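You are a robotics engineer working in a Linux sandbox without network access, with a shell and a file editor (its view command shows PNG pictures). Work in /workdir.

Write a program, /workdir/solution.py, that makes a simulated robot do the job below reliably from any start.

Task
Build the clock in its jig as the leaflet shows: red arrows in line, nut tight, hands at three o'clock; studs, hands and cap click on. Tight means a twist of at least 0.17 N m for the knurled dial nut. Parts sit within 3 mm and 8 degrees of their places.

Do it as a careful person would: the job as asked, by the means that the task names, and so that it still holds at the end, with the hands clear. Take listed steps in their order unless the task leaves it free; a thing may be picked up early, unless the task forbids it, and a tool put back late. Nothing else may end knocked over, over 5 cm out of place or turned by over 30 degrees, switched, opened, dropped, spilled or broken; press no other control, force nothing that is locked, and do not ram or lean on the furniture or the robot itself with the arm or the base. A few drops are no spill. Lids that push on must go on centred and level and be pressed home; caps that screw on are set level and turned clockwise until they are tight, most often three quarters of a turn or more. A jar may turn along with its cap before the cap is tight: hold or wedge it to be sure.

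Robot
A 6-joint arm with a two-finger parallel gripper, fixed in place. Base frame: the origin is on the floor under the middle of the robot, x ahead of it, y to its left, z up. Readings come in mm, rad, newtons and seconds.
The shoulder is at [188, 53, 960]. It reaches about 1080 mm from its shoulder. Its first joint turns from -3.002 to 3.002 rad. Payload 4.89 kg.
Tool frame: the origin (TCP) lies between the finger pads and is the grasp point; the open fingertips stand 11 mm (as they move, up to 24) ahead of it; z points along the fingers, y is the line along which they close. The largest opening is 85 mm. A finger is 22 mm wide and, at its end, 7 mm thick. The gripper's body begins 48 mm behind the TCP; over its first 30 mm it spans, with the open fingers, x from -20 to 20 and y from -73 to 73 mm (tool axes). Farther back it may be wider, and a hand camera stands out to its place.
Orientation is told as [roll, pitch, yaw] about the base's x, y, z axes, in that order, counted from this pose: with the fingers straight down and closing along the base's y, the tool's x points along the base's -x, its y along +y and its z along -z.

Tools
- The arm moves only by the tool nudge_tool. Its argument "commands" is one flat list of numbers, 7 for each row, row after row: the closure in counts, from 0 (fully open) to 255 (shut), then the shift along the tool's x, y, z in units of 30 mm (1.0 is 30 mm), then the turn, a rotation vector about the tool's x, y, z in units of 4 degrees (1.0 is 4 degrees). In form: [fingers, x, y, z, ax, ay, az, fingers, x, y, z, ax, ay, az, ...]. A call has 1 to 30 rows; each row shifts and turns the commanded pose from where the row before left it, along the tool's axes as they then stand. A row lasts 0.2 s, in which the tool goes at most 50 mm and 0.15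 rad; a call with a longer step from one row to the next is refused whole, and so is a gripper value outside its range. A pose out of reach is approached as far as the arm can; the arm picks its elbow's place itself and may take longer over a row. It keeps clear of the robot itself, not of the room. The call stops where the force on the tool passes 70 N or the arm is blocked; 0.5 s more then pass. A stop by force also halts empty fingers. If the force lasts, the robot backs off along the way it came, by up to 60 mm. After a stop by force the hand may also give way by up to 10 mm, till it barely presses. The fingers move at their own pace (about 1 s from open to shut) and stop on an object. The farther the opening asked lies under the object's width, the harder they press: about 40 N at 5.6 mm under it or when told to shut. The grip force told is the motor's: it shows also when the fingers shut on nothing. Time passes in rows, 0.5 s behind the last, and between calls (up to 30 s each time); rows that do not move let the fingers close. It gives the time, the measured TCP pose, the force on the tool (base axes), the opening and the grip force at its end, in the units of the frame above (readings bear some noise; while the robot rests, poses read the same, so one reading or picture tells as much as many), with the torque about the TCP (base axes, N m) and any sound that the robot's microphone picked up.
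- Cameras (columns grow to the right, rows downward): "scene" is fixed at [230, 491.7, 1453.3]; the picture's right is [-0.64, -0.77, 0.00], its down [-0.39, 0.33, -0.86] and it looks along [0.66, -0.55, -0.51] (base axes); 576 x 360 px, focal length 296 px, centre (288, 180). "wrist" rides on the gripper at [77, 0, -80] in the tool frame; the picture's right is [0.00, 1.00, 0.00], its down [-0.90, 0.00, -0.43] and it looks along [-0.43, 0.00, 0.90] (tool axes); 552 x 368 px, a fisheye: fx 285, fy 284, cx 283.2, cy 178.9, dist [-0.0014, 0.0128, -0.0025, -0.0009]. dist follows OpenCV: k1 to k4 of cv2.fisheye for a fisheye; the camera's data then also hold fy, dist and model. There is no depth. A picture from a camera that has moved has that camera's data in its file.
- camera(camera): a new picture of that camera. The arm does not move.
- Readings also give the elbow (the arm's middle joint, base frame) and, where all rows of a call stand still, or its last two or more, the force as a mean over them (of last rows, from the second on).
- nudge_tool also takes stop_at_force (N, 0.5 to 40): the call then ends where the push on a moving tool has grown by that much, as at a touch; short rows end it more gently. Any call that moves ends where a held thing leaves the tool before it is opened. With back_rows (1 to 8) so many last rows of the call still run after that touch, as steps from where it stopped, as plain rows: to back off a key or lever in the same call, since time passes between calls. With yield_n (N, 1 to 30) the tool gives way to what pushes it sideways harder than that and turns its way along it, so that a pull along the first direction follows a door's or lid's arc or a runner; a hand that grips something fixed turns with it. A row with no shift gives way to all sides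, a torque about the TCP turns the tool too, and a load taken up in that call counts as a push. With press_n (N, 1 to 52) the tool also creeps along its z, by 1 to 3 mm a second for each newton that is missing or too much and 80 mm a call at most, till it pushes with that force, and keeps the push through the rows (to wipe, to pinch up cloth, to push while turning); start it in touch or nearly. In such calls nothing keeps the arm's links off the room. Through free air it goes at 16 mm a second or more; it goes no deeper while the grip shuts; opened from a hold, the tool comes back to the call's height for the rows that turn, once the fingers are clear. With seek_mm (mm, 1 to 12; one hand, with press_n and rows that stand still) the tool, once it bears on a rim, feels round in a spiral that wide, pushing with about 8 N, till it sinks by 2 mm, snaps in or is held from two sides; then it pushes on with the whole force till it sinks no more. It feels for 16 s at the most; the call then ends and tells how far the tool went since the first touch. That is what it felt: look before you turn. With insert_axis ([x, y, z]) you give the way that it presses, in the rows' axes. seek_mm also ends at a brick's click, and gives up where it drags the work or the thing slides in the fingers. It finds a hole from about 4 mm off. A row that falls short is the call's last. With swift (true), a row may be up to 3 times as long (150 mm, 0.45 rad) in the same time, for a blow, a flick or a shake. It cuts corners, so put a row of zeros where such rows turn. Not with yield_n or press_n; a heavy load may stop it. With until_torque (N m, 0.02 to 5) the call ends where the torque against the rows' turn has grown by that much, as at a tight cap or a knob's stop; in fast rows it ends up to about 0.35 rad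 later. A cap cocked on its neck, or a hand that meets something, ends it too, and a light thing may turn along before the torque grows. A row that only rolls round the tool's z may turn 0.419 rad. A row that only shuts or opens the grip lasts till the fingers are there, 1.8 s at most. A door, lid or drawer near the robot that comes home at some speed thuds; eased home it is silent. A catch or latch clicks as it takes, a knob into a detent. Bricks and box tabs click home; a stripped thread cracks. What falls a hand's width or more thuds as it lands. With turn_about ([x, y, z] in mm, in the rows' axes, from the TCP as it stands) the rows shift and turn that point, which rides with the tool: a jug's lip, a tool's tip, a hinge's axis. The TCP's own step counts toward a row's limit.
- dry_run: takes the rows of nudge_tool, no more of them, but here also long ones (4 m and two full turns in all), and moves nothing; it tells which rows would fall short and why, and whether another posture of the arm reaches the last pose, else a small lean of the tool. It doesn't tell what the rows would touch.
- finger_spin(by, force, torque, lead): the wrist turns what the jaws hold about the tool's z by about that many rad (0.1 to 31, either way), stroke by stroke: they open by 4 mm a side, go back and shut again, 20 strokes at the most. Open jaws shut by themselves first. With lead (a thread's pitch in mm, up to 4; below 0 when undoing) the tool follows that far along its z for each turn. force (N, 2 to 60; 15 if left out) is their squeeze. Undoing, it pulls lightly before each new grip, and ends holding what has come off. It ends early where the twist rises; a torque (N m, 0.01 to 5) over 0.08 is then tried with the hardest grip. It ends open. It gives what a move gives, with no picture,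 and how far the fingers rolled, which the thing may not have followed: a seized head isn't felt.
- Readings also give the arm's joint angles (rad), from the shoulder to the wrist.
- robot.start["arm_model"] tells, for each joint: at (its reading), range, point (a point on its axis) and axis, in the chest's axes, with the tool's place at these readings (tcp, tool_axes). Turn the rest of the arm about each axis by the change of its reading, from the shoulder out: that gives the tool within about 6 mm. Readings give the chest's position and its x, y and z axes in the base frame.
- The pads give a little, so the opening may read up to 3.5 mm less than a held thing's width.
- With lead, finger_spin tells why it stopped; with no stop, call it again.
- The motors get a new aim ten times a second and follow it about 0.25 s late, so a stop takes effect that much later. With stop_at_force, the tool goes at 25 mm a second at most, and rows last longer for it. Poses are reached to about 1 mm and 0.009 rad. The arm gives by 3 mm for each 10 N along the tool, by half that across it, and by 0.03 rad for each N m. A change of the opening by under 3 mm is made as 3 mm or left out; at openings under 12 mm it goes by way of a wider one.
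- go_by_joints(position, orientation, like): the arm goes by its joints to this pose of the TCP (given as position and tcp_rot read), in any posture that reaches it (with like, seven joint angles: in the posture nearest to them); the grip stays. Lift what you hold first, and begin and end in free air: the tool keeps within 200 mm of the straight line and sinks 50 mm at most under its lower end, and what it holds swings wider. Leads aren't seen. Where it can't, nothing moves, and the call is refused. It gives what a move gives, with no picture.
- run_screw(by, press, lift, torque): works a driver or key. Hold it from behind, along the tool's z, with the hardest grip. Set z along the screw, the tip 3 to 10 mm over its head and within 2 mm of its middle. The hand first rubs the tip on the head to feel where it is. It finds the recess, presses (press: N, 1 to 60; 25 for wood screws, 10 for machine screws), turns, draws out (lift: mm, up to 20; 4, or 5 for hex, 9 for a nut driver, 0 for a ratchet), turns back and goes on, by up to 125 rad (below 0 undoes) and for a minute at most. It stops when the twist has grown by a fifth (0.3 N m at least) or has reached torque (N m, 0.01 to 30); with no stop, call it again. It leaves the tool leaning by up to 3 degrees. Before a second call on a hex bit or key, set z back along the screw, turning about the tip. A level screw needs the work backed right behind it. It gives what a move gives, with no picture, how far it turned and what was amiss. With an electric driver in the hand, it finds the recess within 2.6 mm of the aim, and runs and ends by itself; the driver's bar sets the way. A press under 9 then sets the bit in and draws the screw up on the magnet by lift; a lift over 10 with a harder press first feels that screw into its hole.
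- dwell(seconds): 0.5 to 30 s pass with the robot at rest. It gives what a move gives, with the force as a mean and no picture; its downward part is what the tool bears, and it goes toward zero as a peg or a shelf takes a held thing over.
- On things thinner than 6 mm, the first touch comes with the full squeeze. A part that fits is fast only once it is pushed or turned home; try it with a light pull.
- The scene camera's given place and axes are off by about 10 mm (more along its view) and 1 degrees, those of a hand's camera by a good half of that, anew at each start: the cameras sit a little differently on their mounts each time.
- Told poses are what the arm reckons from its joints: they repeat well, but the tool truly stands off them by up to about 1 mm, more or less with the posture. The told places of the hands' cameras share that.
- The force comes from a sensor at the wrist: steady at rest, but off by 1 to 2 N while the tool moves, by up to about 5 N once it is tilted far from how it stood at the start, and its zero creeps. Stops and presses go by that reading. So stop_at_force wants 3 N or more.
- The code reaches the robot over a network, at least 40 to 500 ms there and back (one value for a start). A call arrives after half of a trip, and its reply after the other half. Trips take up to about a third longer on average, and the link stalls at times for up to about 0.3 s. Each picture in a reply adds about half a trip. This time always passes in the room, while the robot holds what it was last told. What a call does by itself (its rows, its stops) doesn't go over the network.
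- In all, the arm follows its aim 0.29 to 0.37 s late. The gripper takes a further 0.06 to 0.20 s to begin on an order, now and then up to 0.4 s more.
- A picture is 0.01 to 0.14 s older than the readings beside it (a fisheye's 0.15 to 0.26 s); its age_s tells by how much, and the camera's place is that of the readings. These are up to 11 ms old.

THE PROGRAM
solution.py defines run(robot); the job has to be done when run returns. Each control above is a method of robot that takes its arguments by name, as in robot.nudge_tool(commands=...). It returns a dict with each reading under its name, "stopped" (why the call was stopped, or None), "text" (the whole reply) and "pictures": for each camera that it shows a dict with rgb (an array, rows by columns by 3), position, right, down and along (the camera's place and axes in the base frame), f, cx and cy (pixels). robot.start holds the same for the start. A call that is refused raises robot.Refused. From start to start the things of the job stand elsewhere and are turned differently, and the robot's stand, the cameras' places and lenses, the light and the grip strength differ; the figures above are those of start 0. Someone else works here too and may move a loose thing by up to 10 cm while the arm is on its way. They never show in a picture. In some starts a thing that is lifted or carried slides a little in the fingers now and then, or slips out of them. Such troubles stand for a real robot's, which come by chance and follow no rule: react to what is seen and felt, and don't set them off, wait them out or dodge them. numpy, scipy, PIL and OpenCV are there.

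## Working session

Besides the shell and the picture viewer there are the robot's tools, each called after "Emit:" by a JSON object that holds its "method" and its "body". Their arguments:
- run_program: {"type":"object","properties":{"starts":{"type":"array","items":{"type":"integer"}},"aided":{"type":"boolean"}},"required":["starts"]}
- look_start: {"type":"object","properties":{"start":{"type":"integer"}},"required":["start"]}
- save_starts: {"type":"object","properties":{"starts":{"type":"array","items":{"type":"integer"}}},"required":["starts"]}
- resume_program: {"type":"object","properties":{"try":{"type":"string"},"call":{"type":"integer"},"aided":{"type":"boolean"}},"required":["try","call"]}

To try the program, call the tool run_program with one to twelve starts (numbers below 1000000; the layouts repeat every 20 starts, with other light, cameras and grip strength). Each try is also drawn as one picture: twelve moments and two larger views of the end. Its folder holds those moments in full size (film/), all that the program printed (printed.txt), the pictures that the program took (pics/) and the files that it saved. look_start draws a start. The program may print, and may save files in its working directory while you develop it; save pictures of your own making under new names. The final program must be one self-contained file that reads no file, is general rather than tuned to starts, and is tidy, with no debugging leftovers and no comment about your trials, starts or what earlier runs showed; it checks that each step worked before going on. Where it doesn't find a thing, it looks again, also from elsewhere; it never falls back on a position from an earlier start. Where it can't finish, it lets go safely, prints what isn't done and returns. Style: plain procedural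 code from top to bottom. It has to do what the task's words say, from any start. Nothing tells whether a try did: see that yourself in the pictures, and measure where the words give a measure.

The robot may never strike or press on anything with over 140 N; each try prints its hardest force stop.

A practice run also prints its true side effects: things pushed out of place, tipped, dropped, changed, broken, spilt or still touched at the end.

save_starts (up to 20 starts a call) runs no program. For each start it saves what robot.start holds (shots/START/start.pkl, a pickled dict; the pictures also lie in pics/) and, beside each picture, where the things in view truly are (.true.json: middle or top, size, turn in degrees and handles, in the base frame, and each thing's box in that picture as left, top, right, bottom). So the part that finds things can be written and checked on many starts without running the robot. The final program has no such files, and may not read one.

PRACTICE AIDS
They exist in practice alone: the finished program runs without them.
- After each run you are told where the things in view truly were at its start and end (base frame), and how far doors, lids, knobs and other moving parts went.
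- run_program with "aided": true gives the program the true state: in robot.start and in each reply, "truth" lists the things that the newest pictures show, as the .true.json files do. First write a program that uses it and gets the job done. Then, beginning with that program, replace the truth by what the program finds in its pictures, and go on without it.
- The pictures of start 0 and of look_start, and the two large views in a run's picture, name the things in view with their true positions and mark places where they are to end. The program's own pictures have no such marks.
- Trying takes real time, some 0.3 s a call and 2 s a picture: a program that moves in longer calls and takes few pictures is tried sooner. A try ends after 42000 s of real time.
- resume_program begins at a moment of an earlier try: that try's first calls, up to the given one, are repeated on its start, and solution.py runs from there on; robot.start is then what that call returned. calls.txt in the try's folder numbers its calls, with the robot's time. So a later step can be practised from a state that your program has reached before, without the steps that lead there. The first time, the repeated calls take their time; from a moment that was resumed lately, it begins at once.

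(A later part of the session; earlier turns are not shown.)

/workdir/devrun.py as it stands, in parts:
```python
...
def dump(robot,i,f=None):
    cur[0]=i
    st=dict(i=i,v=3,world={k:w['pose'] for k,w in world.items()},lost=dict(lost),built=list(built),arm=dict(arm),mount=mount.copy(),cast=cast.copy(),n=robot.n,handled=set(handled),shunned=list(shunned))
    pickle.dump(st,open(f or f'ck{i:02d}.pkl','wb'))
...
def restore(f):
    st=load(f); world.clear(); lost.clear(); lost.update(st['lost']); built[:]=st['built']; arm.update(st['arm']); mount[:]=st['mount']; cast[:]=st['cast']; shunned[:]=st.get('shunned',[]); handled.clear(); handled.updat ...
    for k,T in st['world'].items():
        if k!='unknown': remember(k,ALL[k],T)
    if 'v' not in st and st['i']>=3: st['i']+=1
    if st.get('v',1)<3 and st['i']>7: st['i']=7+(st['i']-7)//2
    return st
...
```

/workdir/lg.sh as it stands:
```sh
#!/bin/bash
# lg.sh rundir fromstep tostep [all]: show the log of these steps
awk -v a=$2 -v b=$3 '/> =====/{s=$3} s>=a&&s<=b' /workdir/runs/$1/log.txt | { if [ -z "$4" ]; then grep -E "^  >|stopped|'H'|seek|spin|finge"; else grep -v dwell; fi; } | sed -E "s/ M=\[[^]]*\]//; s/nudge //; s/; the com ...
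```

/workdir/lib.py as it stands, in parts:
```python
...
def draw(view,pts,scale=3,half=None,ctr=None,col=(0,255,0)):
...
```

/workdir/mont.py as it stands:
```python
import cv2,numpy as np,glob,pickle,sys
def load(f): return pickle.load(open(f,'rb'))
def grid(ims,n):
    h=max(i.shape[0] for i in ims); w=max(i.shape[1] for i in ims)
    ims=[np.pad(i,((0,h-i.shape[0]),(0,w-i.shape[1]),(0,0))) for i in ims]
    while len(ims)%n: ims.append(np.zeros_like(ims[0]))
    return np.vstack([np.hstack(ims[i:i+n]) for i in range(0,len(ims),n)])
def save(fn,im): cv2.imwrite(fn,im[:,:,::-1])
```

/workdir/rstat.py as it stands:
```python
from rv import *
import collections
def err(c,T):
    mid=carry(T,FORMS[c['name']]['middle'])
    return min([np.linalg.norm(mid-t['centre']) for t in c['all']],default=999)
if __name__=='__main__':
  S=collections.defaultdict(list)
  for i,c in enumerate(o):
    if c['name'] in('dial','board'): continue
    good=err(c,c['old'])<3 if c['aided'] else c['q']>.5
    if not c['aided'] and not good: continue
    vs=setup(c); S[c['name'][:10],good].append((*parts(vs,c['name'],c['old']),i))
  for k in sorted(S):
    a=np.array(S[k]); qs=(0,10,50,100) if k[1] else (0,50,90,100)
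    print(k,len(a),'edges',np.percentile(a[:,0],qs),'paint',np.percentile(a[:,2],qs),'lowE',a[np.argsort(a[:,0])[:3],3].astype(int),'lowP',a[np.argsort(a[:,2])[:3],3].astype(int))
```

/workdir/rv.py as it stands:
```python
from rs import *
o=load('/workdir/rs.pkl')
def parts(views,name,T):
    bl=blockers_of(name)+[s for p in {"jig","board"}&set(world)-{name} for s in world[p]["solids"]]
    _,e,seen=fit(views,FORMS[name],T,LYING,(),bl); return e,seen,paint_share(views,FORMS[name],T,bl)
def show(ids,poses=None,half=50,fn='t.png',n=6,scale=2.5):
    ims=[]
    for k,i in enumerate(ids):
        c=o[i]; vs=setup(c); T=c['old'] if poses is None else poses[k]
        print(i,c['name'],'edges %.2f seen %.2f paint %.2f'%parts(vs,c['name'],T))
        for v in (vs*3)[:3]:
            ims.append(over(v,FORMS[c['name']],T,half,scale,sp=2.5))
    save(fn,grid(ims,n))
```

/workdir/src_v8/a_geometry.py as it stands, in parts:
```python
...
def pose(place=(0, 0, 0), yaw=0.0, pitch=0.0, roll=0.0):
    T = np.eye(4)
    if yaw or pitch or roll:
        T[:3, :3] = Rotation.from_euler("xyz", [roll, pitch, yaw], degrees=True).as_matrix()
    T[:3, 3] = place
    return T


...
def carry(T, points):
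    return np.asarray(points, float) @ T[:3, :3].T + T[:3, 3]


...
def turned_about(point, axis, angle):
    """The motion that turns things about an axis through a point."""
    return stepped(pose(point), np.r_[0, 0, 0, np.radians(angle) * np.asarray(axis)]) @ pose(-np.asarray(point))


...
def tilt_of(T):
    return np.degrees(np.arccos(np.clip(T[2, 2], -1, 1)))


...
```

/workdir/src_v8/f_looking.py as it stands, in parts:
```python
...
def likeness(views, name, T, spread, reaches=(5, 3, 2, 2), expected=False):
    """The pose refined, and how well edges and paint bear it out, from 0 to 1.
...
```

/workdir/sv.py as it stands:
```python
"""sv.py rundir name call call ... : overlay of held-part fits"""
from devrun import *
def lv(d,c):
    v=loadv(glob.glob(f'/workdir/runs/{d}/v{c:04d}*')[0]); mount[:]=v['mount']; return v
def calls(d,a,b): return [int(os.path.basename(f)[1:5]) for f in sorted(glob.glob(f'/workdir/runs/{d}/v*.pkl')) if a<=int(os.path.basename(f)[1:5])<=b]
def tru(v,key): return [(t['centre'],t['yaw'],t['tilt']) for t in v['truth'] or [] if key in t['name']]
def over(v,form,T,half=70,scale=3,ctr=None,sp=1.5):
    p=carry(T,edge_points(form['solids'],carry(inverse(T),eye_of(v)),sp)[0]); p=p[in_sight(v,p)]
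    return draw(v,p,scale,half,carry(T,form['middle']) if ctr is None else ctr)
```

Emit:
{"method": "run_program", "body": {"starts": [344,349,350,351,353,354,355,356,357,358], "aided": true}}

```text
start 344: the program ran to its end; ended at 1703 s after 831 calls; force stops 0; side effects: clock stud3 on the floor; picture: runs/044_start344/film.png
truly, at the start (base frame, mm): clock movement middle [511.0, -461.0, 768.0], turned 24.0 degrees; clock hanger middle [571.0, -373.0, 745.0], turned 47.0 degrees; poured dial middle [611.0, 129.0, 771.0], turned -77.0 degrees; knurled dial nut middle [765.0, -262.0, 744.0], turned -157.0 degrees; twelve stud middle [740.0, -542.0, 747.0], turned -178.0 degrees; hour stud middle [610.0, -307.0, 747.0], turned 100.0 degrees; hour stud middle [518.0, -270.0, 747.0], turned -112.0 degrees; hour stud middle [648.0, -499.0, 747.0], turned -24.0 degrees; short hour hand middle [745.0, -398.0, 759.0], turned -79.0 degrees; long minute hand middle [768.0, -471.0, 759.0], turned -79.0 degrees; centre cap middle [564.0, -307.0, 745.0], turned -155.0 degrees
truly, at the end (base frame, mm): poured dial middle [660.0, -99.0, 771.0], turned -87.0 degrees; knurled dial nut middle [660.0, -100.0, 778.0], turned -119.0 degrees; hour stud middle [664.0, -169.0, 777.0], turned -100.0 degrees; hour stud middle [518.0, -270.0, 747.0], turned -112.0 degrees; short hour hand middle [745.0, -398.0, 759.0], turned -79.0 degrees; long minute hand middle [768.0, -471.0, 759.0], turned -79.0 degrees; centre cap middle [564.0, -307.0, 745.0], turned -155.0 degrees; clock parts board middle [737.0, -406.0, 753.0], turned -79.0 degrees; clock leaflet middle [975.0, -178.0, 873.0], turned -87.0 degrees
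drops: ['white stud', 'brass stud B', 'nut']
nut: dropped for practice
white stud: dropped for practice
brass stud B: dropped for practice
FAILED: the brass stud B is not to be seen
calls 831 wall 1657

start 349: the program ran to its end; ended at 2508 s after 928 calls; force stops 0; side effects: none; picture: runs/044_start349/film.png
truly, at the start (base frame, mm): clock movement middle [604.0, -450.0, 768.0], turned 92.0 degrees; clock hanger middle [601.0, -220.0, 745.0], turned -131.0 degrees; poured dial middle [650.0, 39.0, 771.0], turned -55.0 degrees; knurled dial nut middle [693.0, -330.0, 744.0], turned 173.0 degrees; twelve stud middle [636.0, -528.0, 747.0], turned 68.0 degrees; hour stud middle [643.0, -367.0, 747.0], turned 38.0 degrees; hour stud middle [584.0, -318.0, 747.0], turned -42.0 degrees; short hour hand middle [817.0, -425.0, 759.0], turned -82.0 degrees; long minute hand middle [836.0, -499.0, 759.0], turned -82.0 degrees; centre cap middle [705.0, -470.0, 746.0], turned 170.0 degrees
truly, at the end (base frame, mm): poured dial middle [760.0, -199.0, 771.0], turned -90.0 degrees; knurled dial nut middle [761.0, -200.0, 778.0], turned 179.0 degrees; twelve stud middle [830.0, -199.0, 777.0], turned 69.0 degrees; hour stud middle [760.0, -129.0, 777.0], turned -135.0 degrees; hour stud middle [690.0, -199.0, 777.0], turned -161.0 degrees; hour stud middle [760.0, -269.0, 777.0], turned -144.0 degrees; short hour hand middle [761.0, -218.0, 789.0], turned -90.0 degrees; long minute hand middle [787.0, -200.0, 796.0], turned -90.0 degrees; centre cap middle [761.0, -200.0, 805.0], turned -160.0 degrees; clock leaflet middle [1051.0, -152.0, 873.0], turned -93.0 degrees; clock parts board middle [808.0, -433.0, 753.0], turned -82.0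 degrees; dial rest middle [650.0, 39.0, 754.0], turned -80.0 degrees
drops: ['hanger', 'brass stud C', 'hour hand']
hanger: dropped for practice
brass stud C: dropped for practice
hour hand: dropped for practice
calls 928 wall 2419

start 350: the program ran to its end; ended at 1820 s after 846 calls; force stops 0; side effects: none; picture: runs/044_start350/film.png
truly, at the start (base frame, mm): clock movement middle [474.0, -530.0, 768.0], turned -70.0 degrees; clock hanger middle [639.0, -280.0, 745.0], turned -37.0 degrees; poured dial middle [481.0, 37.0, 771.0], turned -34.0 degrees; knurled dial nut middle [429.0, -182.0, 744.0], turned 78.0 degrees; twelve stud middle [424.0, -325.0, 747.0], turned -114.0 degrees; hour stud middle [648.0, -558.0, 747.0], turned 123.0 degrees; hour stud middle [709.0, -396.0, 747.0], turned -50.0 degrees; hour stud middle [414.0, -379.0, 747.0], turned 147.0 degrees; short hour hand middle [610.0, -418.0, 759.0], turned -87.0 degrees; long minute hand middle [622.0, -494.0, 759.0], turned -87.0 degrees; centre cap middle [506.0, -356.0, 745.0], turned -109.0 degrees; clock parts board middle [600.0, -425.0, 753.0], turned -87.0 degrees
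truly, at the end (base frame, mm): poured dial middle [560.0, -150.0, 771.0], turned -89.0 degrees; knurled dial nut middle [560.0, -150.0, 778.0], turned 66.0 degrees; twelve stud middle [630.0, -149.0, 777.0], turned -119.0 degrees; hour stud middle [562.0, -220.0, 777.0], turned -121.0 degrees; hour stud middle [559.0, -80.0, 777.0], turned 50.0 degrees; hour stud middle [490.0, -152.0, 777.0], turned -139.0 degrees; short hour hand middle [561.0, -169.0, 789.0], turned -89.0 degrees; long minute hand middle [587.0, -150.0, 796.0], turned -89.0 degrees; centre cap middle [560.0, -150.0, 805.0], turned -145.0 degrees; dial rest middle [481.0, 38.0, 754.0], turned -59.0 degrees; clock leaflet middle [848.0, -54.0, 873.0], turned -100.0 degrees; clock parts board middle [592.0, -414.0, 753.0], turned -87.0 degrees
drops: ['hanger', 'white stud', 'movement']
movement: dropped for practice
hanger: dropped for practice
white stud: dropped for practice
calls 846 wall 1823

start 351: the program ran to its end; ended at 2174 s after 984 calls; force stops 0; side effects: none; picture: runs/044_start351/film.png
truly, at the start (base frame, mm): clock movement middle [556.0, -327.0, 768.0], turned 96.0 degrees; clock hanger middle [512.0, -478.0, 745.0], turned 59.0 degrees; poured dial middle [732.0, 32.0, 771.0], turned -102.0 degrees; knurled dial nut middle [620.0, -443.0, 744.0], turned 161.0 degrees; hour stud middle [480.0, -367.0, 747.0], turned -92.0 degrees; hour stud middle [766.0, -181.0, 755.0], turned 45.0 degrees; hour stud middle [822.0, -356.0, 747.0], turned -59.0 degrees; short hour hand middle [740.0, -439.0, 759.0], turned -89.0 degrees; long minute hand middle [751.0, -515.0, 759.0], turned -89.0 degrees; centre cap middle [557.0, -95.0, 746.0], turned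 -85.0 degrees
truly, at the end (base frame, mm): poured dial middle [659.0, -200.0, 771.0], turned -89.0 degrees; knurled dial nut middle [660.0, -200.0, 778.0], turned 141.0 degrees; twelve stud middle [729.0, -199.0, 777.0], turned 28.0 degrees; hour stud middle [658.0, -130.0, 777.0], turned 29.0 degrees; hour stud middle [589.0, -201.0, 777.0], turned 154.0 degrees; hour stud middle [661.0, -270.0, 777.0], turned 34.0 degrees; short hour hand middle [660.0, -219.0, 789.0], turned -88.0 degrees; long minute hand middle [687.0, -200.0, 796.0], turned -89.0 degrees; centre cap middle [660.0, -200.0, 805.0], turned 63.0 degrees; dial rest middle [731.0, 33.0, 754.0], turned -127.0 degrees; clock leaflet middle [956.0, -293.0, 873.0], turned -93.0 degrees; clock parts board middle [730.0, -446.0, 753.0], turned -89.0 degrees
drops: ['hour hand', 'white stud', 'cap']
white stud: dropped for practice
hour hand: dropped for practice
cap: dropped for practice
calls 984 wall 2223

start 353: the program ran to its end; ended at 2062 s after 899 calls; force stops 0; side effects: none; picture: runs/044_start353/film.png
truly, at the start (base frame, mm): clock movement middle [640.0, -326.0, 768.0], turned 26.0 degrees; clock hanger middle [936.0, -609.0, 745.0], turned 84.0 degrees; poured dial middle [776.0, 47.0, 771.0], turned -89.0 degrees; knurled dial nut middle [562.0, -454.0, 744.0], turned -12.0 degrees; hour stud middle [764.0, -153.0, 755.0], turned -142.0 degrees; hour stud middle [601.0, -206.0, 747.0], turned 15.0 degrees; hour stud middle [706.0, -637.0, 747.0], turned -168.0 degrees; short hour hand middle [731.0, -491.0, 759.0], turned -76.0 degrees; long minute hand middle [758.0, -562.0, 759.0], turned -76.0 degrees; centre cap middle [549.0, -562.0,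 746.0], turned -67.0 degrees
truly, at the end (base frame, mm): poured dial middle [709.0, -200.0, 771.0], turned -90.0 degrees; knurled dial nut middle [710.0, -200.0, 778.0], turned 26.0 degrees; twelve stud middle [779.0, -200.0, 777.0], turned -110.0 degrees; hour stud middle [709.0, -270.0, 777.0], turned -111.0 degrees; hour stud middle [710.0, -130.0, 777.0], turned 19.0 degrees; hour stud middle [639.0, -199.0, 777.0], turned 114.0 degrees; short hour hand middle [710.0, -219.0, 789.0], turned -90.0 degrees; long minute hand middle [736.0, -200.0, 796.0], turned -90.0 degrees; centre cap middle [710.0, -200.0, 805.0], turned -28.0 degrees; clock leaflet middle [1002.0, -292.0, 873.0], turned -86.0 degrees; dial rest middle [776.0, 47.0, 754.0], turned -114.0 degrees; clock parts board middle [723.0, -499.0, 753.0], turned -76.0 degrees
drops: ['hour hand', 'brass stud B', 'minute hand']
brass stud B: dropped for practice
hour hand: dropped for practice
minute hand: dropped for practice
calls 899 wall 1980

start 354: the program ran to its end; ended at 2325 s after 917 calls; force stops 0; side effects: none; picture: runs/044_start354/film.png
truly, at the start (base frame, mm): clock movement middle [453.0, -355.0, 768.0], turned 49.0 degrees; clock hanger middle [730.0, -90.0, 753.0], turned -20.0 degrees; poured dial middle [499.0, 113.0, 771.0], turned -97.0 degrees; knurled dial nut middle [526.0, -209.0, 744.0], turned 63.0 degrees; twelve stud middle [603.0, -50.0, 755.0], turned 118.0 degrees; hour stud middle [658.0, -528.0, 747.0], turned -32.0 degrees; hour stud middle [439.0, -488.0, 747.0], turned -32.0 degrees; short hour hand middle [609.0, -363.0, 759.0], turned -90.0 degrees; long minute hand middle [618.0, -439.0, 759.0], turned -90.0 degrees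; centre cap middle [716.0, -290.0, 745.0], turned 76.0 degrees; clock parts board middle [599.0, -369.0, 753.0], turned -90.0 degrees
truly, at the end (base frame, mm): poured dial middle [611.0, -100.0, 771.0], turned -90.0 degrees; knurled dial nut middle [610.0, -100.0, 778.0], turned 124.0 degrees; twelve stud middle [681.0, -99.0, 777.0], turned -66.0 degrees; hour stud middle [611.0, -170.0, 777.0], turned -39.0 degrees; hour stud middle [541.0, -101.0, 777.0], turned -91.0 degrees; hour stud middle [610.0, -30.0, 777.0], turned 49.0 degrees; short hour hand middle [610.0, -119.0, 789.0], turned -89.0 degrees; long minute hand middle [637.0, -100.0, 796.0], turned -90.0 degrees; centre cap middle [610.0, -100.0, 805.0], turned 158.0 degrees; clock leaflet middle [896.0, -164.0, 873.0], turned -97.0 degrees; dial rest middle [499.0, 113.0, 754.0], turned -122.0 degrees; clock parts board middle [599.0, -369.0, 753.0], turned -90.0 degrees
drops: ['movement', 'hanger', 'cap']
movement: dropped for practice
hanger: dropped for practice
cap: dropped for practice
calls 917 wall 2151

start 355: the program ran to its end; ended at 1657 s after 779 calls; force stops 0; side effects: none; picture: runs/044_start355/film.png
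truly, at the start (base frame, mm): clock movement middle [555.0, -306.0, 768.0], turned 83.0 degrees; clock hanger middle [575.0, -510.0, 745.0], turned -123.0 degrees; poured dial middle [661.0, -22.0, 771.0], turned -38.0 degrees; knurled dial nut middle [554.0, -437.0, 744.0], turned 84.0 degrees; twelve stud middle [605.0, -583.0, 747.0], turned 147.0 degrees; hour stud middle [841.0, -143.0, 747.0], turned 138.0 degrees; hour stud middle [849.0, -631.0, 747.0], turned 152.0 degrees; hour stud middle [581.0, -650.0, 747.0], turned -102.0 degrees; short hour hand middle [792.0, -479.0, 759.0], turned -72.0 degrees; long minute hand middle [824.0, -548.0, 759.0], turned -72.0 degrees; centre cap middle [595.0, -381.0, 746.0], turned -74.0 degrees
truly, at the end (base frame, mm): poured dial middle [710.0, -249.0, 771.0], turned -88.0 degrees; knurled dial nut middle [710.0, -250.0, 778.0], turned 84.0 degrees; twelve stud middle [780.0, -246.0, 777.0], turned 60.0 degrees; hour stud middle [707.0, -179.0, 777.0], turned 52.0 degrees; hour stud middle [640.0, -252.0, 777.0], turned -84.0 degrees; hour stud middle [713.0, -319.0, 777.0], turned -110.0 degrees; short hour hand middle [711.0, -268.0, 789.0], turned -87.0 degrees; long minute hand middle [737.0, -248.0, 796.0], turned -87.0 degrees; centre cap middle [710.0, -250.0, 805.0], turned -77.0 degrees; dial rest middle [661.0, -22.0, 754.0], turned -63.0 degrees; clock parts board middle [784.0, -487.0, 753.0], turned -72.0 degrees; clock leaflet middle [1036.0, -204.0, 873.0], turned -93.0 degrees
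drops: ['cap', 'brass stud C', 'brass stud B']
brass stud B: dropped for practice
brass stud C: dropped for practice
cap: dropped for practice
calls 779 wall 1634

start 356: the program ran to its end; ended at 1788 s after 873 calls; force stops 0; side effects: none; picture: runs/044_start356/film.png
truly, at the start (base frame, mm): clock movement middle [567.0, -262.0, 768.0], turned 147.0 degrees; clock hanger middle [527.0, -86.0, 751.0], turned -98.0 degrees; poured dial middle [704.0, 139.0, 771.0], turned -50.0 degrees; knurled dial nut middle [600.0, -377.0, 744.0], turned -159.0 degrees; twelve stud middle [469.0, -408.0, 747.0], turned 49.0 degrees; hour stud middle [664.0, -509.0, 747.0], turned 95.0 degrees; long minute hand middle [756.0, -421.0, 759.0], turned -98.0 degrees; centre cap middle [471.0, -331.0, 746.0], turned 162.0 degrees
truly, at the end (base frame, mm): poured dial middle [609.0, -51.0, 771.0], turned -92.0 degrees; knurled dial nut middle [610.0, -50.0, 778.0], turned -147.0 degrees; twelve stud middle [679.0, -53.0, 777.0], turned -103.0 degrees; hour stud middle [612.0, 19.0, 777.0], turned 96.0 degrees; hour stud middle [539.0, -48.0, 777.0], turned -91.0 degrees; hour stud middle [607.0, -120.0, 777.0], turned 156.0 degrees; short hour hand middle [609.0, -69.0, 789.0], turned -92.0 degrees; long minute hand middle [636.0, -52.0, 796.0], turned -93.0 degrees; centre cap middle [610.0, -50.0, 805.0], turned -157.0 degrees; dial rest middle [704.0, 139.0, 754.0], turned -75.0 degrees; clock leaflet middle [948.0, 72.0, 873.0], turned -90.0 degrees; clock parts board middle [747.0, -349.0, 753.0], turned -98.0 degrees
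drops: ['hanger', 'brass stud A', 'white stud']
hanger: dropped for practice
white stud: dropped for practice
brass stud A: dropped for practice
calls 873 wall 1767

start 357: the program ran to its end; ended at 1956 s after 892 calls; force stops 0; side effects: none; picture: runs/044_start357/film.png
truly, at the start (base frame, mm): clock movement middle [619.0, -327.0, 768.0], turned -111.0 degrees; clock hanger middle [600.0, -490.0, 745.0], turned 57.0 degrees; poured dial middle [631.0, 1.0, 771.0], turned -31.0 degrees; knurled dial nut middle [478.0, -455.0, 744.0], turned -115.0 degrees; hour stud middle [725.0, -221.0, 755.0], turned -175.0 degrees; hour stud middle [494.0, -254.0, 747.0], turned 51.0 degrees; short hour hand middle [749.0, -478.0, 759.0], turned -92.0 degrees; long minute hand middle [755.0, -554.0, 759.0], turned -92.0 degrees; centre cap middle [466.0, -597.0, 746.0], turned 173.0 degrees
truly, at the end (base frame, mm): poured dial middle [660.0, -200.0, 771.0], turned -88.0 degrees; knurled dial nut middle [660.0, -200.0, 778.0], turned -102.0 degrees; twelve stud middle [730.0, -198.0, 777.0], turned -75.0 degrees; hour stud middle [590.0, -202.0, 777.0], turned 68.0 degrees; hour stud middle [662.0, -270.0, 777.0], turned 160.0 degrees; hour stud middle [658.0, -130.0, 777.0], turned 95.0 degrees; short hour hand middle [661.0, -218.0, 789.0], turned -89.0 degrees; long minute hand middle [687.0, -199.0, 796.0], turned -89.0 degrees; centre cap middle [660.0, -200.0, 805.0], turned -157.0 degrees; dial rest middle [631.0, 1.0, 754.0], turned -56.0 degrees; clock leaflet middle [948.0, -230.0, 873.0], turned -84.0 degrees; clock parts board middle [739.0, -483.0, 753.0], turned -92.0 degrees
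drops: ['brass stud A', 'movement', 'brass stud C']
movement: dropped for practice
brass stud A: dropped for practice
brass stud C: dropped for practice
calls 892 wall 1883

start 358: the program ran to its end; ended at 1916 s after 932 calls; force stops 0; side effects: none; picture: runs/044_start358/film.png
truly, at the start (base frame, mm): clock movement middle [613.0, -584.0, 768.0], turned -81.0 degrees; clock hanger middle [862.0, -311.0, 745.0], turned -9.0 degrees; poured dial middle [683.0, 120.0, 771.0], turned -32.0 degrees; knurled dial nut middle [668.0, -267.0, 744.0], turned 160.0 degrees; twelve stud middle [600.0, -434.0, 747.0], turned -63.0 degrees; hour stud middle [554.0, -427.0, 747.0], turned -118.0 degrees; hour stud middle [725.0, -600.0, 747.0], turned -115.0 degrees; hour stud middle [715.0, -164.0, 755.0], turned -117.0 degrees; short hour hand middle [758.0, -418.0, 759.0], turned -104.0 degrees; centre cap middle [797.0, -271.0, 746.0], turned -131.0 degrees
truly, at the end (base frame, mm): clock movement middle [710.0, -150.0, 776.0], turned -91.0 degrees; poured dial middle [710.0, -150.0, 771.0], turned -91.0 degrees; knurled dial nut middle [710.0, -150.0, 778.0], turned 163.0 degrees; twelve stud middle [780.0, -151.0, 777.0], turned -151.0 degrees; hour stud middle [712.0, -80.0, 782.0], turned -14.0 degrees; hour stud middle [640.0, -149.0, 777.0], turned -155.0 degrees; hour stud middle [709.0, -220.0, 777.0], turned -90.0 degrees; short hour hand middle [758.0, -418.0, 759.0], turned -104.0 degrees; long minute hand middle [748.0, -494.0, 759.0], turned -104.0 degrees; centre cap middle [797.0, -271.0, 746.0], turned -131.0 degrees; dial rest middle [683.0, 120.0, 754.0], turned -57.0 degrees; clock leaflet middle [1024.0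, -170.0, 873.0], turned -94.0 degrees; clock parts board middle [747.0, -422.0, 753.0], turned -104.0 degrees
drops: ['nut', 'brass stud C', 'white stud']
nut: dropped for practice
white stud: dropped for practice
brass stud C: dropped for practice
brass stud C: the brass stud C did not click
brass stud C: the brass stud C did not click
brass stud C: the brass stud C did not click
brass stud C: the brass stud C did not click
brass stud C: the brass stud C did not click
brass stud C: the brass stud C did not click
brass stud C: the brass stud C did not click
FAILED: the brass stud C keeps failing
calls 932 wall 1970
```

```bash
cd /workdir; ./lg.sh 044_start358 10 10 | head -90
```

```text
 > ===== 10 click_on brass stud C 1352
 > sits_right brass stud C False [555.49 -423.29 747.95] [0. 90. -117.3]
 > best_grasp brass stud C room 4.0 cost 0.0 exact True tool [0. -8. 62.7]
 > sight_again brass stud C q=0.81 moved [0.12 -0.29 -0.01] 0.1 -> [555.61 -423.58 747.94] [-0.1 90. -117.3]
 > descend left 0.7
 > check_grip brass stud C q=1 [-11.14 -0.3 21.82] [180. -82. -0.]
 > DROP brass stud C [633.79 -288.42 833.94] [61.2 53.2 -82.1]
#611 1331.6 {'rows': 2, 'H': 'thud'} p=[620.5, -283.2, 853.7] F=[-1.37, 0.35, 0.7] w=23.7/0.1 ['heard: thud']
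 > RECOVER 612
 > track movement q=0.73 [710.33 -149.37 767.57] [-0.1 -0.1 0.1]
 > recognise brass stud C q=0.75 [621.3 -423.69 744.85] [-2.1 28.5 -119.6]
 > sits_right brass stud C False [621.3 -423.69 744.85] [-2.1 28.5 -119.6]
 > best_grasp brass stud C room 4.0 cost 0.0 exact True tool [3.2 53.5 63.9]
 > sight_again brass stud C q=0.70 moved [-0.22 -0.05 -0.02] 0.0 -> [621.08 -423.74 744.83] [-2.2 28.5 -119.6]
 > descend left 1.6
 > check_grip brass stud C q=1 [-12.36 -0.15 22.65] [180. -82. -0.]
 > check_grip brass stud C q=2 [-12.4 -0.16 22.65] [-180. -82. 0.]
 > track movement q=0.70 [709.78 -149.95 767.63] [-0.1 -0.1 0.3]
 > check_grip brass stud C q=3 [-12.39 -0.22 22.66] [180. -82. -0.]
 > track movement q=0.68 [709.78 -149.94 767.7] [-0.1 -0.1 0.3]
 > check_grip brass stud C q=4 [-12.41 -0.2 22.66] [-180. -82. 0.]
 > track movement q=0.68 [709.76 -149.79 767.51] [-0.1 -0.1 0.2]
 > hover err [0.11 0.52 0.55] 0.3 tool [0. 82. 50.]
#658 1423.5 {saf: 5, 'rows': 12} p=[723.5, -62.5, 792.0] F=[0.2, -0.8, 1.6] w=14.0/43.0 ["stopped in row 11: FORCE"]
#659 1424.9 {saf: 5, 'rows': 4} p=[723.5, -62.5, 791.9] F=[0.4, -1.1, 1.9] w=14.0/42.7 ["stopped in row 4: FORCE"]
 > descend left 3.6
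#662 1428.7 {saf: 5, 'rows': 7} p=[721.7, -65.1, 792.3] F=[1.4, -0.3, 1.8] w=14.0/43.1 ["stopped in row 6: FORCE"]
#663 1430.1 {saf: 5, 'rows': 4} p=[721.7, -65.0, 792.3] F=[1.3, -0.5, 1.9] w=14.0/43.5 ["stopped in row 4: FORCE"]
 > descend left 4.0
#666 1434.1 {saf: 5, 'rows': 8} p=[724.1, -62.8, 792.3] F=[1.0, -0.1, 1.6] w=14.0/42.6 ["stopped in row 7: FORCE"]
#667 1435.5 {saf: 5, 'rows': 4} p=[724.0, -62.8, 792.3] F=[1.2, -0.2, 2.1] w=14.0/42.9 ["stopped in row 4: FORCE"]
 > descend left 4.0
#670 1439.3 {saf: 5, 'rows': 7} p=[721.8, -62.6, 792.3] F=[0.6, -0.4, 2.8] w=14.0/42.7 ["stopped in row 6: FORCE"]
#671 1440.7 {saf: 5, 'rows': 4} p=[721.8, -62.5, 792.3] F=[0.8, -0.3, 2.8] w=14.0/43.1 ["stopped in row 4: FORCE"]
 > descend left 4.0
#674 1444.8 {saf: 5, 'rows': 8} p=[723.8, -64.8, 792.3] F=[0.8, 0.3, 2.0] w=14.0/42.8 ["stopped in row 7: FORCE"]
#675 1446.2 {saf: 5, 'rows': 4} p=[723.8, -64.8, 792.3] F=[0.9, -0.5, 2.1] w=14.0/42.5 ["stopped in row 4: FORCE"]
 > descend left 4.0
#678 1450.0 {saf: 5, 'rows': 7} p=[721.8, -65.6, 792.7] F=[1.0, -1.4, 2.2] w=14.0/42.7 ["stopped in row 6: FORCE"]
#679 1451.5 {saf: 5, 'rows': 5} p=[721.8, -65.6, 792.7] F=[0.6, -1.2, 2.2] w=14.0/42.6 ["stopped in row 4: FORCE"]
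 > descend left 4.4
#682 1455.5 {saf: 5, 'rows': 8} p=[724.0, -61.6, 792.6] F=[0.9, 0.3, 2.1] w=14.0/42.8 ["stopped in row 7: FORCE"]
#683 1457.0 {saf: 5, 'rows': 5} p=[724.0, -61.6, 792.6] F=[0.6, -0.2, 1.7] w=14.0/42.5 ["stopped in row 4: FORCE"]
 > descend left 4.3
#686 1460.8 {saf: 5, 'rows': 7} p=[721.3, -63.8, 792.4] F=[0.9, -0.2, 2.4] w=14.0/42.3 ["stopped in row 6: FORCE"]
#687 1462.2 {saf: 5, 'rows': 5} p=[721.3, -63.8, 792.4] F=[1.1, -0.5, 2.0] w=14.0/43.7 ["stopped in row 4: FORCE"]
 > descend left 4.1
#690 1466.3 {saf: 5, 'rows': 7} p=[724.0, -63.5, 792.4] F=[0.5, -0.8, 2.1] w=14.0/42.6 ["stopped in row 7: FORCE"]
#691 1467.8 {saf: 5, 'rows': 5} p=[724.0, -63.5, 792.4] F=[-0.1, -0.9, 2.8] w=14.0/43.2 ["stopped in row 4: FORCE"]
 > descend left 4.1
#694 1471.7 {saf: 5, 'rows': 7} p=[723.2, -65.5, 792.4] F=[1.0, -1.0, 2.3] w=14.0/42.8 ["stopped in row 7: FORCE"]
#695 1473.2 {saf: 5, 'rows': 5} p=[723.2, -65.5, 792.4] F=[1.0, -0.9, 2.6] w=14.0/43.0 ["stopped in row 4: FORCE"]
 > descend left 4.1
#698 1477.4 {saf: 5, 'rows': 7} p=[722.8, -62.5, 792.3] F=[0.1, -0.7, 1.6] w=14.0/42.8 ["stopped in row 7: FORCE"]
#699 1479.0 {saf: 5, 'rows': 4} p=[722.8, -62.5, 792.3] F=[0.0, -1.0, 1.8] w=14.0/43.7 ["stopped in row 4: FORCE"]
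 > descend left 4.0
 > check_grip brass stud C q=5 [-12.44 -0.2 22.66] [-180. -82. 0.]
 > track movement q=0.71 [709.39 -149.82 767.43] [-0.1 -0.1 0.4]
 > check_grip brass stud C q=6 [-12.43 -0.2 22.67] [-180. -82. 0.]
 > track movement q=0.68 [709.37 -149.97 767.58] [-0.1 -0.1 0.2]
 > check_grip brass stud C q=7 [-12.44 -0.18 22.67] [-180. -82. 0.]
 > track movement q=0.67 [709.51 -149.81 767.81] [-0.1 -0.1 0.2]
 > check_grip brass stud C q=8 [-12.45 -0.16 22.67] [-180. -82. 0.]
 > track movement q=0.67 [709.45 -149.81 767.8] [-0.1 -0.1 0.2]
 > hover err [0.26 0.22 -0.02] 0.3 tool [0. 82. 50.]
#713 1493.9 {saf: 5, 'rows': 11} p=[723.2, -63.0, 792.0] F=[0.2, -0.8, 2.2] w=14.0/42.9 ["stopped in row 11: FORCE"]
#714 1495.3 {saf: 5, 'rows': 4} p=[723.2, -62.9, 792.0] F=[0.6, -1.0, 2.0] w=14.0/42.6 ["stopped in row 4: FORCE"]
 > descend left 3.3
 > track movement q=0.68 [710.19 -149.72 767.87] [-0.1 -0. 0.6]
 > look_at_seat brass stud C [709.8 -79.76 777.18] [-1.6 -1.6 0.]
 > sits_right brass stud C True [709.8 -79.76 777.18] [-1.6 -1.6 0.]
 > track movement q=0.70 [710.62 -149.89 767.52] [-0.1 -0.1 -0.5]
#729 1525.6 {saf: 5, 'rows': 9} p=[711.8, -80.4, 815.0] F=[-0.4, 0.4, 1.4] w=0.0/32.7 ["stopped in row 8: FORCE"]
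#730 1527.1 {saf: 5, 'rows': 8} p=[711.7, -80.4, 815.0] F=[0.0, 0.1, 1.1] w=0.0/33.3 ["stopped in row 4: FORCE"]
 > descend left 7.7
 > track movement q=0.67 [710.61 -149.64 767.68] [-0. -0. 0.4]
 > look_at_seat brass stud C [710.36 -79.73 776.94] [-1.4 -1.1 0.]
 > sits_right brass stud C True [710.36 -79.73 776.94] [-1.4 -1.1 0.]
 > RECOVER 746
 > track movement q=0.73 [710.5 -149.25 767.56] [-0.1 -0.1 -0.1]
 > sits_right brass stud C True [710.36 -79.73 776.94] [-1.4 -1.1 0.]
 > track movement q=0.71 [710.75 -149.55 767.56] [-0.1 -0.1 -0.6]
#760 1585.0 {saf: 5, 'rows': 9} p=[711.6, -79.9, 815.1] F=[0.6, -0.3, 1.3] w=0.0/32.9 ["stopped in row 7: FORCE"]
#761 1586.6 {saf: 5, 'rows': 9} p=[711.6, -80.0, 815.0] F=[0.9, -0.7, 1.2] w=0.0/32.9 ["stopped in row 5: FORCE"]
 > descend left 7.9
 > track movement q=0.64 [710.41 -149.8 767.94] [-0. -0.1 0.2]
 > look_at_seat brass stud C [710.26 -79.77 777.37] [0. -0.1 -0.]
 > sits_right brass stud C True [710.26 -79.77 777.37] [0. -0.1 -0.]
 > RECOVER 777
 > track movement q=0.68 [710.59 -149.54 767.62] [-0.1 -0.1 -0.2]
```

```bash
cd /workdir && python3 - <<'E'
from sv import *
d='044_start358'
cs=calls(d,612,745); print(cs)
ims=[]
for c in cs:
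    v=lv(d,c)
    t=[t for t in v['truth'] if 'stud' in t['name'] and (np.hypot(t['centre'][0]-621,t['centre'][1]+424)<20 or np.hypot(t['centre'][0]-712,t['centre'][1]+80)<20)]
    if t:
        print(c,t[0]['centre'],t[0]['tilt'],t[0]['yaw'])
        ims.append(draw(v,np.zeros((0,3)),4,30,np.array(t[0]['centre'])))
save('/tmp/a.png',grid(ims,6))
E
```

```text
[618, 621, 624, 627, 630, 633, 636, 641, 647, 651, 654, 657, 703, 706, 709, 712, 720, 723, 727, 743]
624 [620.0, -426.0, 749.0] 153 -6.0
627 [620.0, -426.0, 749.0] 154 -6.0
630 [620.0, -426.0, 749.0] 154 -6.0
633 [620.0, -426.0, 749.0] 154 -6.0
636 [620.0, -426.0, 749.0] 153 -6.0
641 [620.0, -426.0, 749.0] 153 -6.0
647 [620.0, -427.0, 794.0] 154 -6.0
651 [710.0, -80.0, 810.0] 177 -14.0
654 [709.0, -80.0, 793.0] 178 -14.0
657 [710.0, -79.0, 789.0] 177 -14.0
703 [709.0, -80.0, 809.0] 177 -13.0
706 [709.0, -80.0, 793.0] 177 -13.0
709 [709.0, -80.0, 789.0] 177 -13.0
712 [710.0, -80.0, 789.0] 178 -13.0
720 [710.0, -80.0, 782.0] 178 -13.0
723 [710.0, -80.0, 782.0] 178 -13.0
727 [710.0, -80.0, 782.0] 178 -13.0
743 [710.0, -80.0, 782.0] 178 -13.0
```

View /tmp/a.png

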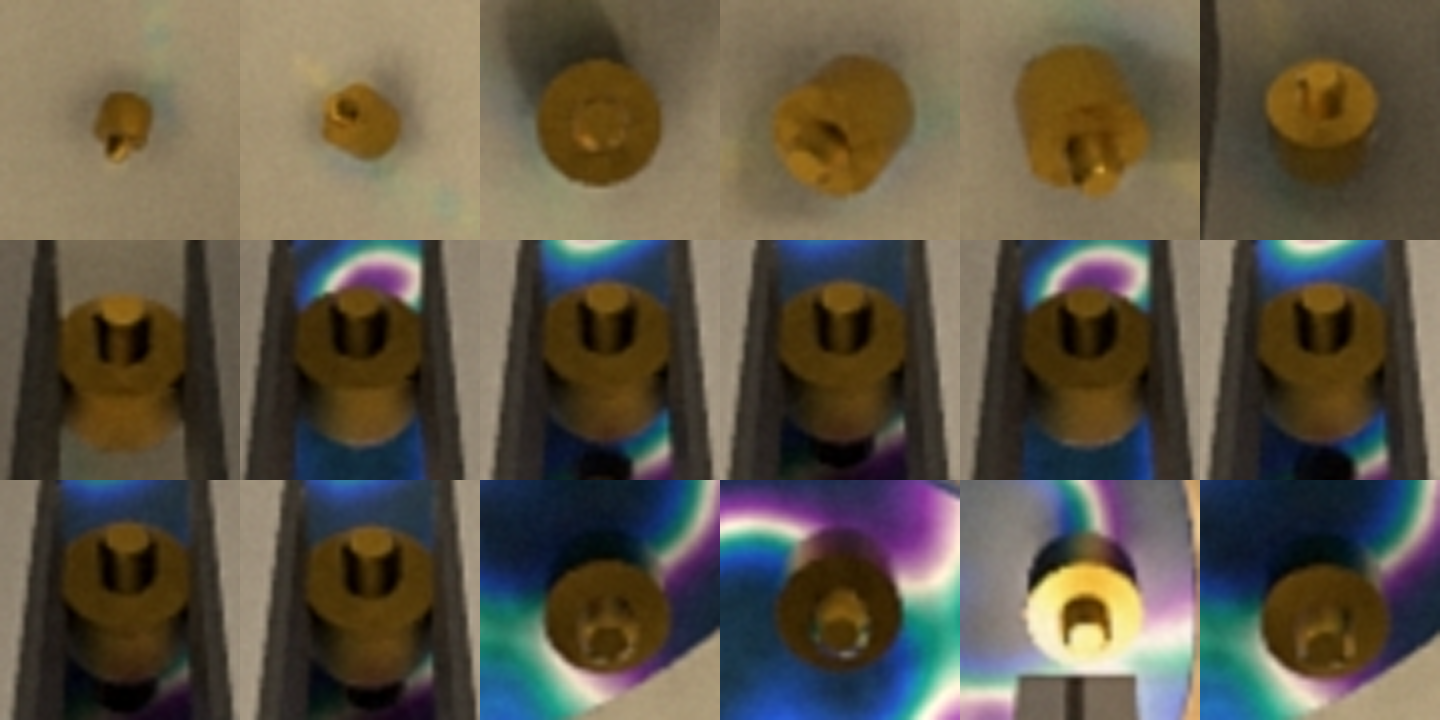

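```bash
cd /workdir && grep -n -i -B1 -A12 "def resting\|def grounded\|def part\b\|def loose_part\|def stud\|^STUD\|^CAP\|^NUT =" src/b_parts.py | head -120; grep -n "^def " src/b_parts.py src/a_geometry.py | cut -c1-150 | head -60
```

```text
19-
20:def grounded(form, T):
21-    """The pose shifted so that the shape lies on the plane z = 0, with its middle over the origin."""
22-    return shifted(T, -carry(T, form["middle"]) * [1, 1, 0] - carry(T, form["corners"])[:, 2].min() * UP)
23-
24-
25-UPRIGHT, ON_ITS_SIDE, UPSIDE_DOWN = pose(), pose(pitch=90), pose(roll=180)
26-ON_EDGE = [pose(roll=90), pose(roll=-90)]
27-
28-
29-def clock_hand(hole, half_width, length, paint):
30-    blade = [(5.5, -half_width), (length - 8, -half_width), (length, 0), (length - 8, half_width), (5.5, half_width)]
31-    solids = [disc(6.6, 0, 7, paint=True), disc(hole, 7, 7), disc(hole, 0, 0, frame=UPSIDE_DOWN),
32-              solid(blade, 5.6, 7, paint=True)]
--
59-               1.0, 1.0, "steel", [pose(pitch=-22.5), UPSIDE_DOWN, *ON_EDGE], 10)
60:STUD_HOLES = [70 * toward(a) for a in (0, -90, 180, 90)]
61-DIAL = shape([disc(85, 0, 6, paint=True), arrow(44.5, 56.3, 6.2, 6.3, weight=2), disc(5.15, 6, 6),
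62-              *[disc(3.3, 6, 6, *hole[:2]) for hole in STUD_HOLES]], 1.5, 0.3, "blue", [UPRIGHT], 360)
63-DIAL_REST = shape([disc(48, -28, 0)])
64:NUT = shape([disc(11.85, 0, 9, paint=True), disc(5.1, 9, 9, weight=0.5),
65-             disc(5.1, 0, 0, weight=0.5, frame=UPSIDE_DOWN)],
66-            0.7, 0.3, "brass", [UPRIGHT, ON_ITS_SIDE], turned=True)
67-# A stud's origin is the underside of its head.
68:STUD = shape([disc(6.85, 0, 9.6, bevel=(12, 0.57), paint=True),
69-              disc(2.8, 0, 4.4, bevel=(5.5, 0.7), paint=True, frame=UPSIDE_DOWN)],
70-             0.7, 0.3, "brass", [ON_ITS_SIDE, UPSIDE_DOWN, pose(pitch=48)], turned=True)
71:CAP = shape([disc(6.45, 0, 8.3, bevel=(10.8, 0.79), paint=True), disc(1.6, 0, 0, frame=UPSIDE_DOWN)],
72-            0.7, 0.3, "red", [UPRIGHT, ON_ITS_SIDE, UPSIDE_DOWN], turned=True)
73-# The leaflet's origin is the middle of its foot; it leans back along x.
74-LEAFLET = shape([solid([(0, 0), (3, 0), (127, 265), (124, 265)], -210, 210, frame=pose(roll=90)),
75-                 solid([(2, 0), (193, 0), (126, 265)], -210, 210, weight=0, frame=pose(roll=90))], 4.0, 0.6)
76-LEAFLET_FOOT = shape([box(0, 15, -210, 210, 0, 0, paint=True)], 4.0, 0.6, "white")
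77-# The table with the partition behind it and the wall beside it, from the jig's origin.
78-ROOM = shape([box(-232, 600, -800, 660, -60, -8), box(460, 600, -800, 900, -8, 600),
79-              box(-900, 600, -900, -700, -8, 900)])
80-
81-# The loose things, in the order in which they are searched for.
82-BRASS_STUDS = ["brass stud A", "brass stud B", "brass stud C"]
83-FORMS = {"board": BOARD, "dial": DIAL, "movement": MOVEMENT, "hour hand": clock_hand(3.7, 3.6, 44.5, "yellow"),
src/b_parts.py:9:def shape(solids, spacing=1.0, shading=0.5, paint="red", rests=(), turn=30, turned=False):
src/b_parts.py:20:def grounded(form, T):
src/b_parts.py:29:def clock_hand(hole, half_width, length, paint):
src/a_geometry.py:14:def pose(place=(0, 0, 0), yaw=0.0, pitch=0.0, roll=0.0):
src/a_geometry.py:22:def inverse(T):
src/a_geometry.py:26:def carry(T, points):
src/a_geometry.py:30:def shifted(T, by):
src/a_geometry.py:34:def stepped(T, step):
src/a_geometry.py:42:def turned_about(point, axis, angle):
src/a_geometry.py:47:def turn_between(A, B):
src/a_geometry.py:52:def angle_between(A, B):
src/a_geometry.py:56:def gap(A, B):
src/a_geometry.py:60:def heading(vector):
src/a_geometry.py:64:def toward(yaw):
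src/a_geometry.py:68:def wrap(angle):
src/a_geometry.py:72:def tilt_of(T):
src/a_geometry.py:76:def unit(vectors):
src/a_geometry.py:83:def hand_pose(place, yaw=0.0, pitch=0.0, roll=0.0):
src/a_geometry.py:88:def told_angles(T):
src/a_geometry.py:97:def solid(outline, low, high, weight=1.0, smooth=False, bevel=None, paint=False, frame=None):
src/a_geometry.py:126:def circle(radius, x=0.0, y=0.0):
src/a_geometry.py:131:def disc(radius, low, high, x=0.0, y=0.0, **options):
src/a_geometry.py:135:def box(x0, x1, y0, y1, low, high, **options):
src/a_geometry.py:139:def arrow(base, tip, half_width, level, **options):
src/a_geometry.py:143:def hidden(solids, points, eye):
src/a_geometry.py:159:def edge_points(solids, eye, spacing):
```

```bash
cd /workdir && cat rtest.py | head -60; cat > ttilt.py <<'E'
"""true tilts of resting studs/caps/nuts in the dev runs"""
from lib import *
import collections
seen=collections.defaultdict(dict)
for d in sorted(glob.glob('runs/0[34]*_start*')):
    fs=sorted(glob.glob(d+'/v*.pkl'))
    for f in fs[::3]:
        v=load(f)
        if v['opening']<80: continue
        for t in v.get('truth') or []:
            k='stud' if 'stud' in t['name'] else 'cap' if 'cap' in t['name'] else 'nut' if 'nut' in t['name'] else None
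            if k: seen[k].setdefault((d,int(round(t['tilt']/4)*4)),(os.path.basename(f),t['name'],t['centre']))
for k,s in seen.items():
    print(k,sorted(collections.Counter(t for _,t in s).items()))
pickle.dump(dict(seen),open('/tmp/tilts.pkl','wb'))
E
time python3 ttilt.py
```

```text
import os; os.environ['OMP_NUM_THREADS']=os.environ['OPENBLAS_NUM_THREADS']='1'
from rstat import *
import multiprocessing as mp
cv2.setNumThreads(1)
def one(i):
    c=o[i]; vs=setup(c); name=c['name']; f=FORMS[name]; t0=time.time()
    T=c['old'] if name in('dial','board') else pose([*c['P'][:2],ground(c['P'])],37)@grounded(f,f['rests'][0])
    T,q=recognise(vs,name,T); return i,T,q,time.time()-t0
def report(R):
    for i,T,q,t in R:
        c=o[i]; e0,e1=err(c,c['old']),err(c,T); d=np.linalg.norm(carry(T-c['old'],FORMS[c['name']]['middle']))
        if c['aided']: odd=(e1<4.2 and q<.55) or (e1>=4.2 and (q>.36 or e0<4.2)) or (e0>4.2 and e1<4.2)
        else: odd=(c['q']>.5)!=(q>.5) or (q>.5 and d>1.5)
        if odd: print(i,c['d'][4:],c['name'],'old q %.2f e %.1f | new q %.2f e %.1f tilt %.0f'%(c['q'],e0,q,e1,tilt_of(T)),T[:3,3].round(),'%.0fs'%t)
    print('time',np.percentile([r[3] for r in R],(50,90,100)))
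if __name__=='__main__':
    ids=eval(sys.argv[1]); ids=[i for i in ids if o[i]['name']!='dial' or o[i]['survey']]
    with mp.Pool(2) as p: R=p.map(one,ids,1)
    pickle.dump(R,open('rtest.pkl','wb')); report(R)
nut [(0, 49), (4, 8), (28, 1), (88, 2), (176, 1), (180, 5)]
stud [(0, 41), (4, 1), (48, 8), (88, 49), (92, 2), (120, 1), (152, 1), (176, 1), (180, 6)]
cap [(0, 49), (88, 6), (180, 3)]
real	0m9.011s
user	0m1.169s
sys	0m1.981s
```

```bash
cd /workdir && cat rstat.py | head -50; python3 - <<'E'
from sv import *
t=load('/tmp/tilts.pkl')
for k,x in t['stud'].items():
    if k[1] in(4,120,152,48,180): print(k,x)
d='044_start358'
st=restore(f'runs/{d}/ckR612.pkl')
name='brass stud C'; world.pop(name,None)
vs=[lv(d,c) for c in (630,633,636)]
W=pose((621.3,-423.69,744.85),-119.6,28.5,-2.1)
print('wrong',likeness(vs,name,W,LEANING)[1])
for tl in (120,135,153,170):
  T=turned_about(carry(W,(0,0,5)),W[:3,1],tl+28.5)@W
  for sgn in (1,-1):
    T=turned_about(carry(W,(0,0,5)),W[:3,1],sgn*tl-28.5)@W
    T2,q=likeness(vs,name,T,LEANING,(9,6,4)); T2,q=likeness(vs,name,T2,LEANING)
    print(tl,sgn,q,tilt_of(T2),carry(T2,STUD['middle']),carry(T2,STUD['corners'])[:,2].min())
print(STUD['middle'],STUD['core'])
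E
```

```text
from rv import *
import collections
def err(c,T):
    mid=carry(T,FORMS[c['name']]['middle'])
    return min([np.linalg.norm(mid-t['centre']) for t in c['all']],default=999)
if __name__=='__main__':
  S=collections.defaultdict(list)
  for i,c in enumerate(o):
    if c['name'] in('dial','board'): continue
    good=err(c,c['old'])<3 if c['aided'] else c['q']>.5
    if not c['aided'] and not good: continue
    vs=setup(c); S[c['name'][:10],good].append((*parts(vs,c['name'],c['old']),i))
  for k in sorted(S):
    a=np.array(S[k]); qs=(0,10,50,100) if k[1] else (0,50,90,100)
    print(k,len(a),'edges',np.percentile(a[:,0],qs),'paint',np.percentile(a[:,2],qs),'lowE',a[np.argsort(a[:,0])[:3],3].astype(int),'lowP',a[np.argsort(a[:,2])[:3],3].astype(int))
('runs/032_start210', 48) ('v0973_12.pkl', 'twelve stud', [414.0, -491.0, 747.0])
('runs/032_start210', 4) ('v1009_12.pkl', 'hour stud', [560.0, -220.0, 784.0])
('runs/032_start212', 180) ('v0254_01.pkl', 'twelve stud', [671.0, -299.0, 749.0])
('runs/032_start212', 48) ('v0283_01.pkl', 'twelve stud', [645.0, -375.0, 747.0])
('runs/032_start213', 48) ('v0512_01.pkl', 'hour stud', [623.0, -77.0, 748.0])
('runs/032_start214', 180) ('v0553_07.pkl', 'twelve stud', [712.0, -217.0, 749.0])
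('runs/032_start214', 48) ('v0662_07.pkl', 'twelve stud', [471.0, -291.0, 747.0])
('runs/035_start259', 48) ('v0934_10.pkl', 'twelve stud', [499.0, -440.0, 747.0])
('runs/041_start300', 180) ('v0539_08.pkl', 'hour stud', [638.0, -328.0, 749.0])
('runs/041_start300', 48) ('v0576_08.pkl', 'hour stud', [562.0, -363.0, 748.0])
('runs/041_start301', 48) ('v0192_01.pkl', 'hour stud', [612.0, -169.0, 756.0])
('runs/041_start306', 180) ('v0191_01.pkl', 'hour stud', [764.0, -251.0, 749.0])
('runs/041_start307', 180) ('v0657_10.pkl', 'hour stud', [553.0, -190.0, 749.0])
('runs/044_start353', 120) ('v0547_09.pkl', 'hour stud', [713.0, -476.0, 757.0])
('runs/044_start356', 48) ('v0484_07.pkl', 'twelve stud', [560.0, -170.0, 748.0])
('runs/044_start358', 152) ('v0624_10.pkl', 'hour stud', [620.0, -426.0, 749.0])
('runs/044_start358', 180) ('v0782_10.pkl', 'hour stud', [710.0, -80.0, 782.0])
wrong 0.7503376911380698
120 1 0.3658191684398309 114.10233840522747 [ 621.54 -424.1   751.58] 742.7543009107123
120 -1 0.7197051600252007 155.26637845758592 [ 620.04 -426.39  750.22] 740.642703642375
135 1 0.36305252870560656 114.30315714069509 [ 621.54 -424.06  751.61] 742.7741628599663
135 -1 0.7237075155785426 155.5174521920177 [ 620.03 -426.39  750.23] 740.6503005698859
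153 1 0.2899234789821649 131.43231734516306 [ 621.01 -424.89  749.63] 740.310300459765
153 -1 0.7220125257641543 155.59310645665425 [ 620.03 -426.39  750.23] 740.6478067863976
170 1 0.4258346936249774 171.38095549095635 [ 620.93 -425.44  750.89] 741.6566664302359
170 -1 0.7236358382758579 155.62364328575893 [ 620.03 -426.39  750.23] 740.6493807075466
[0.   0.   3.25] [0. 0. 6.]
```

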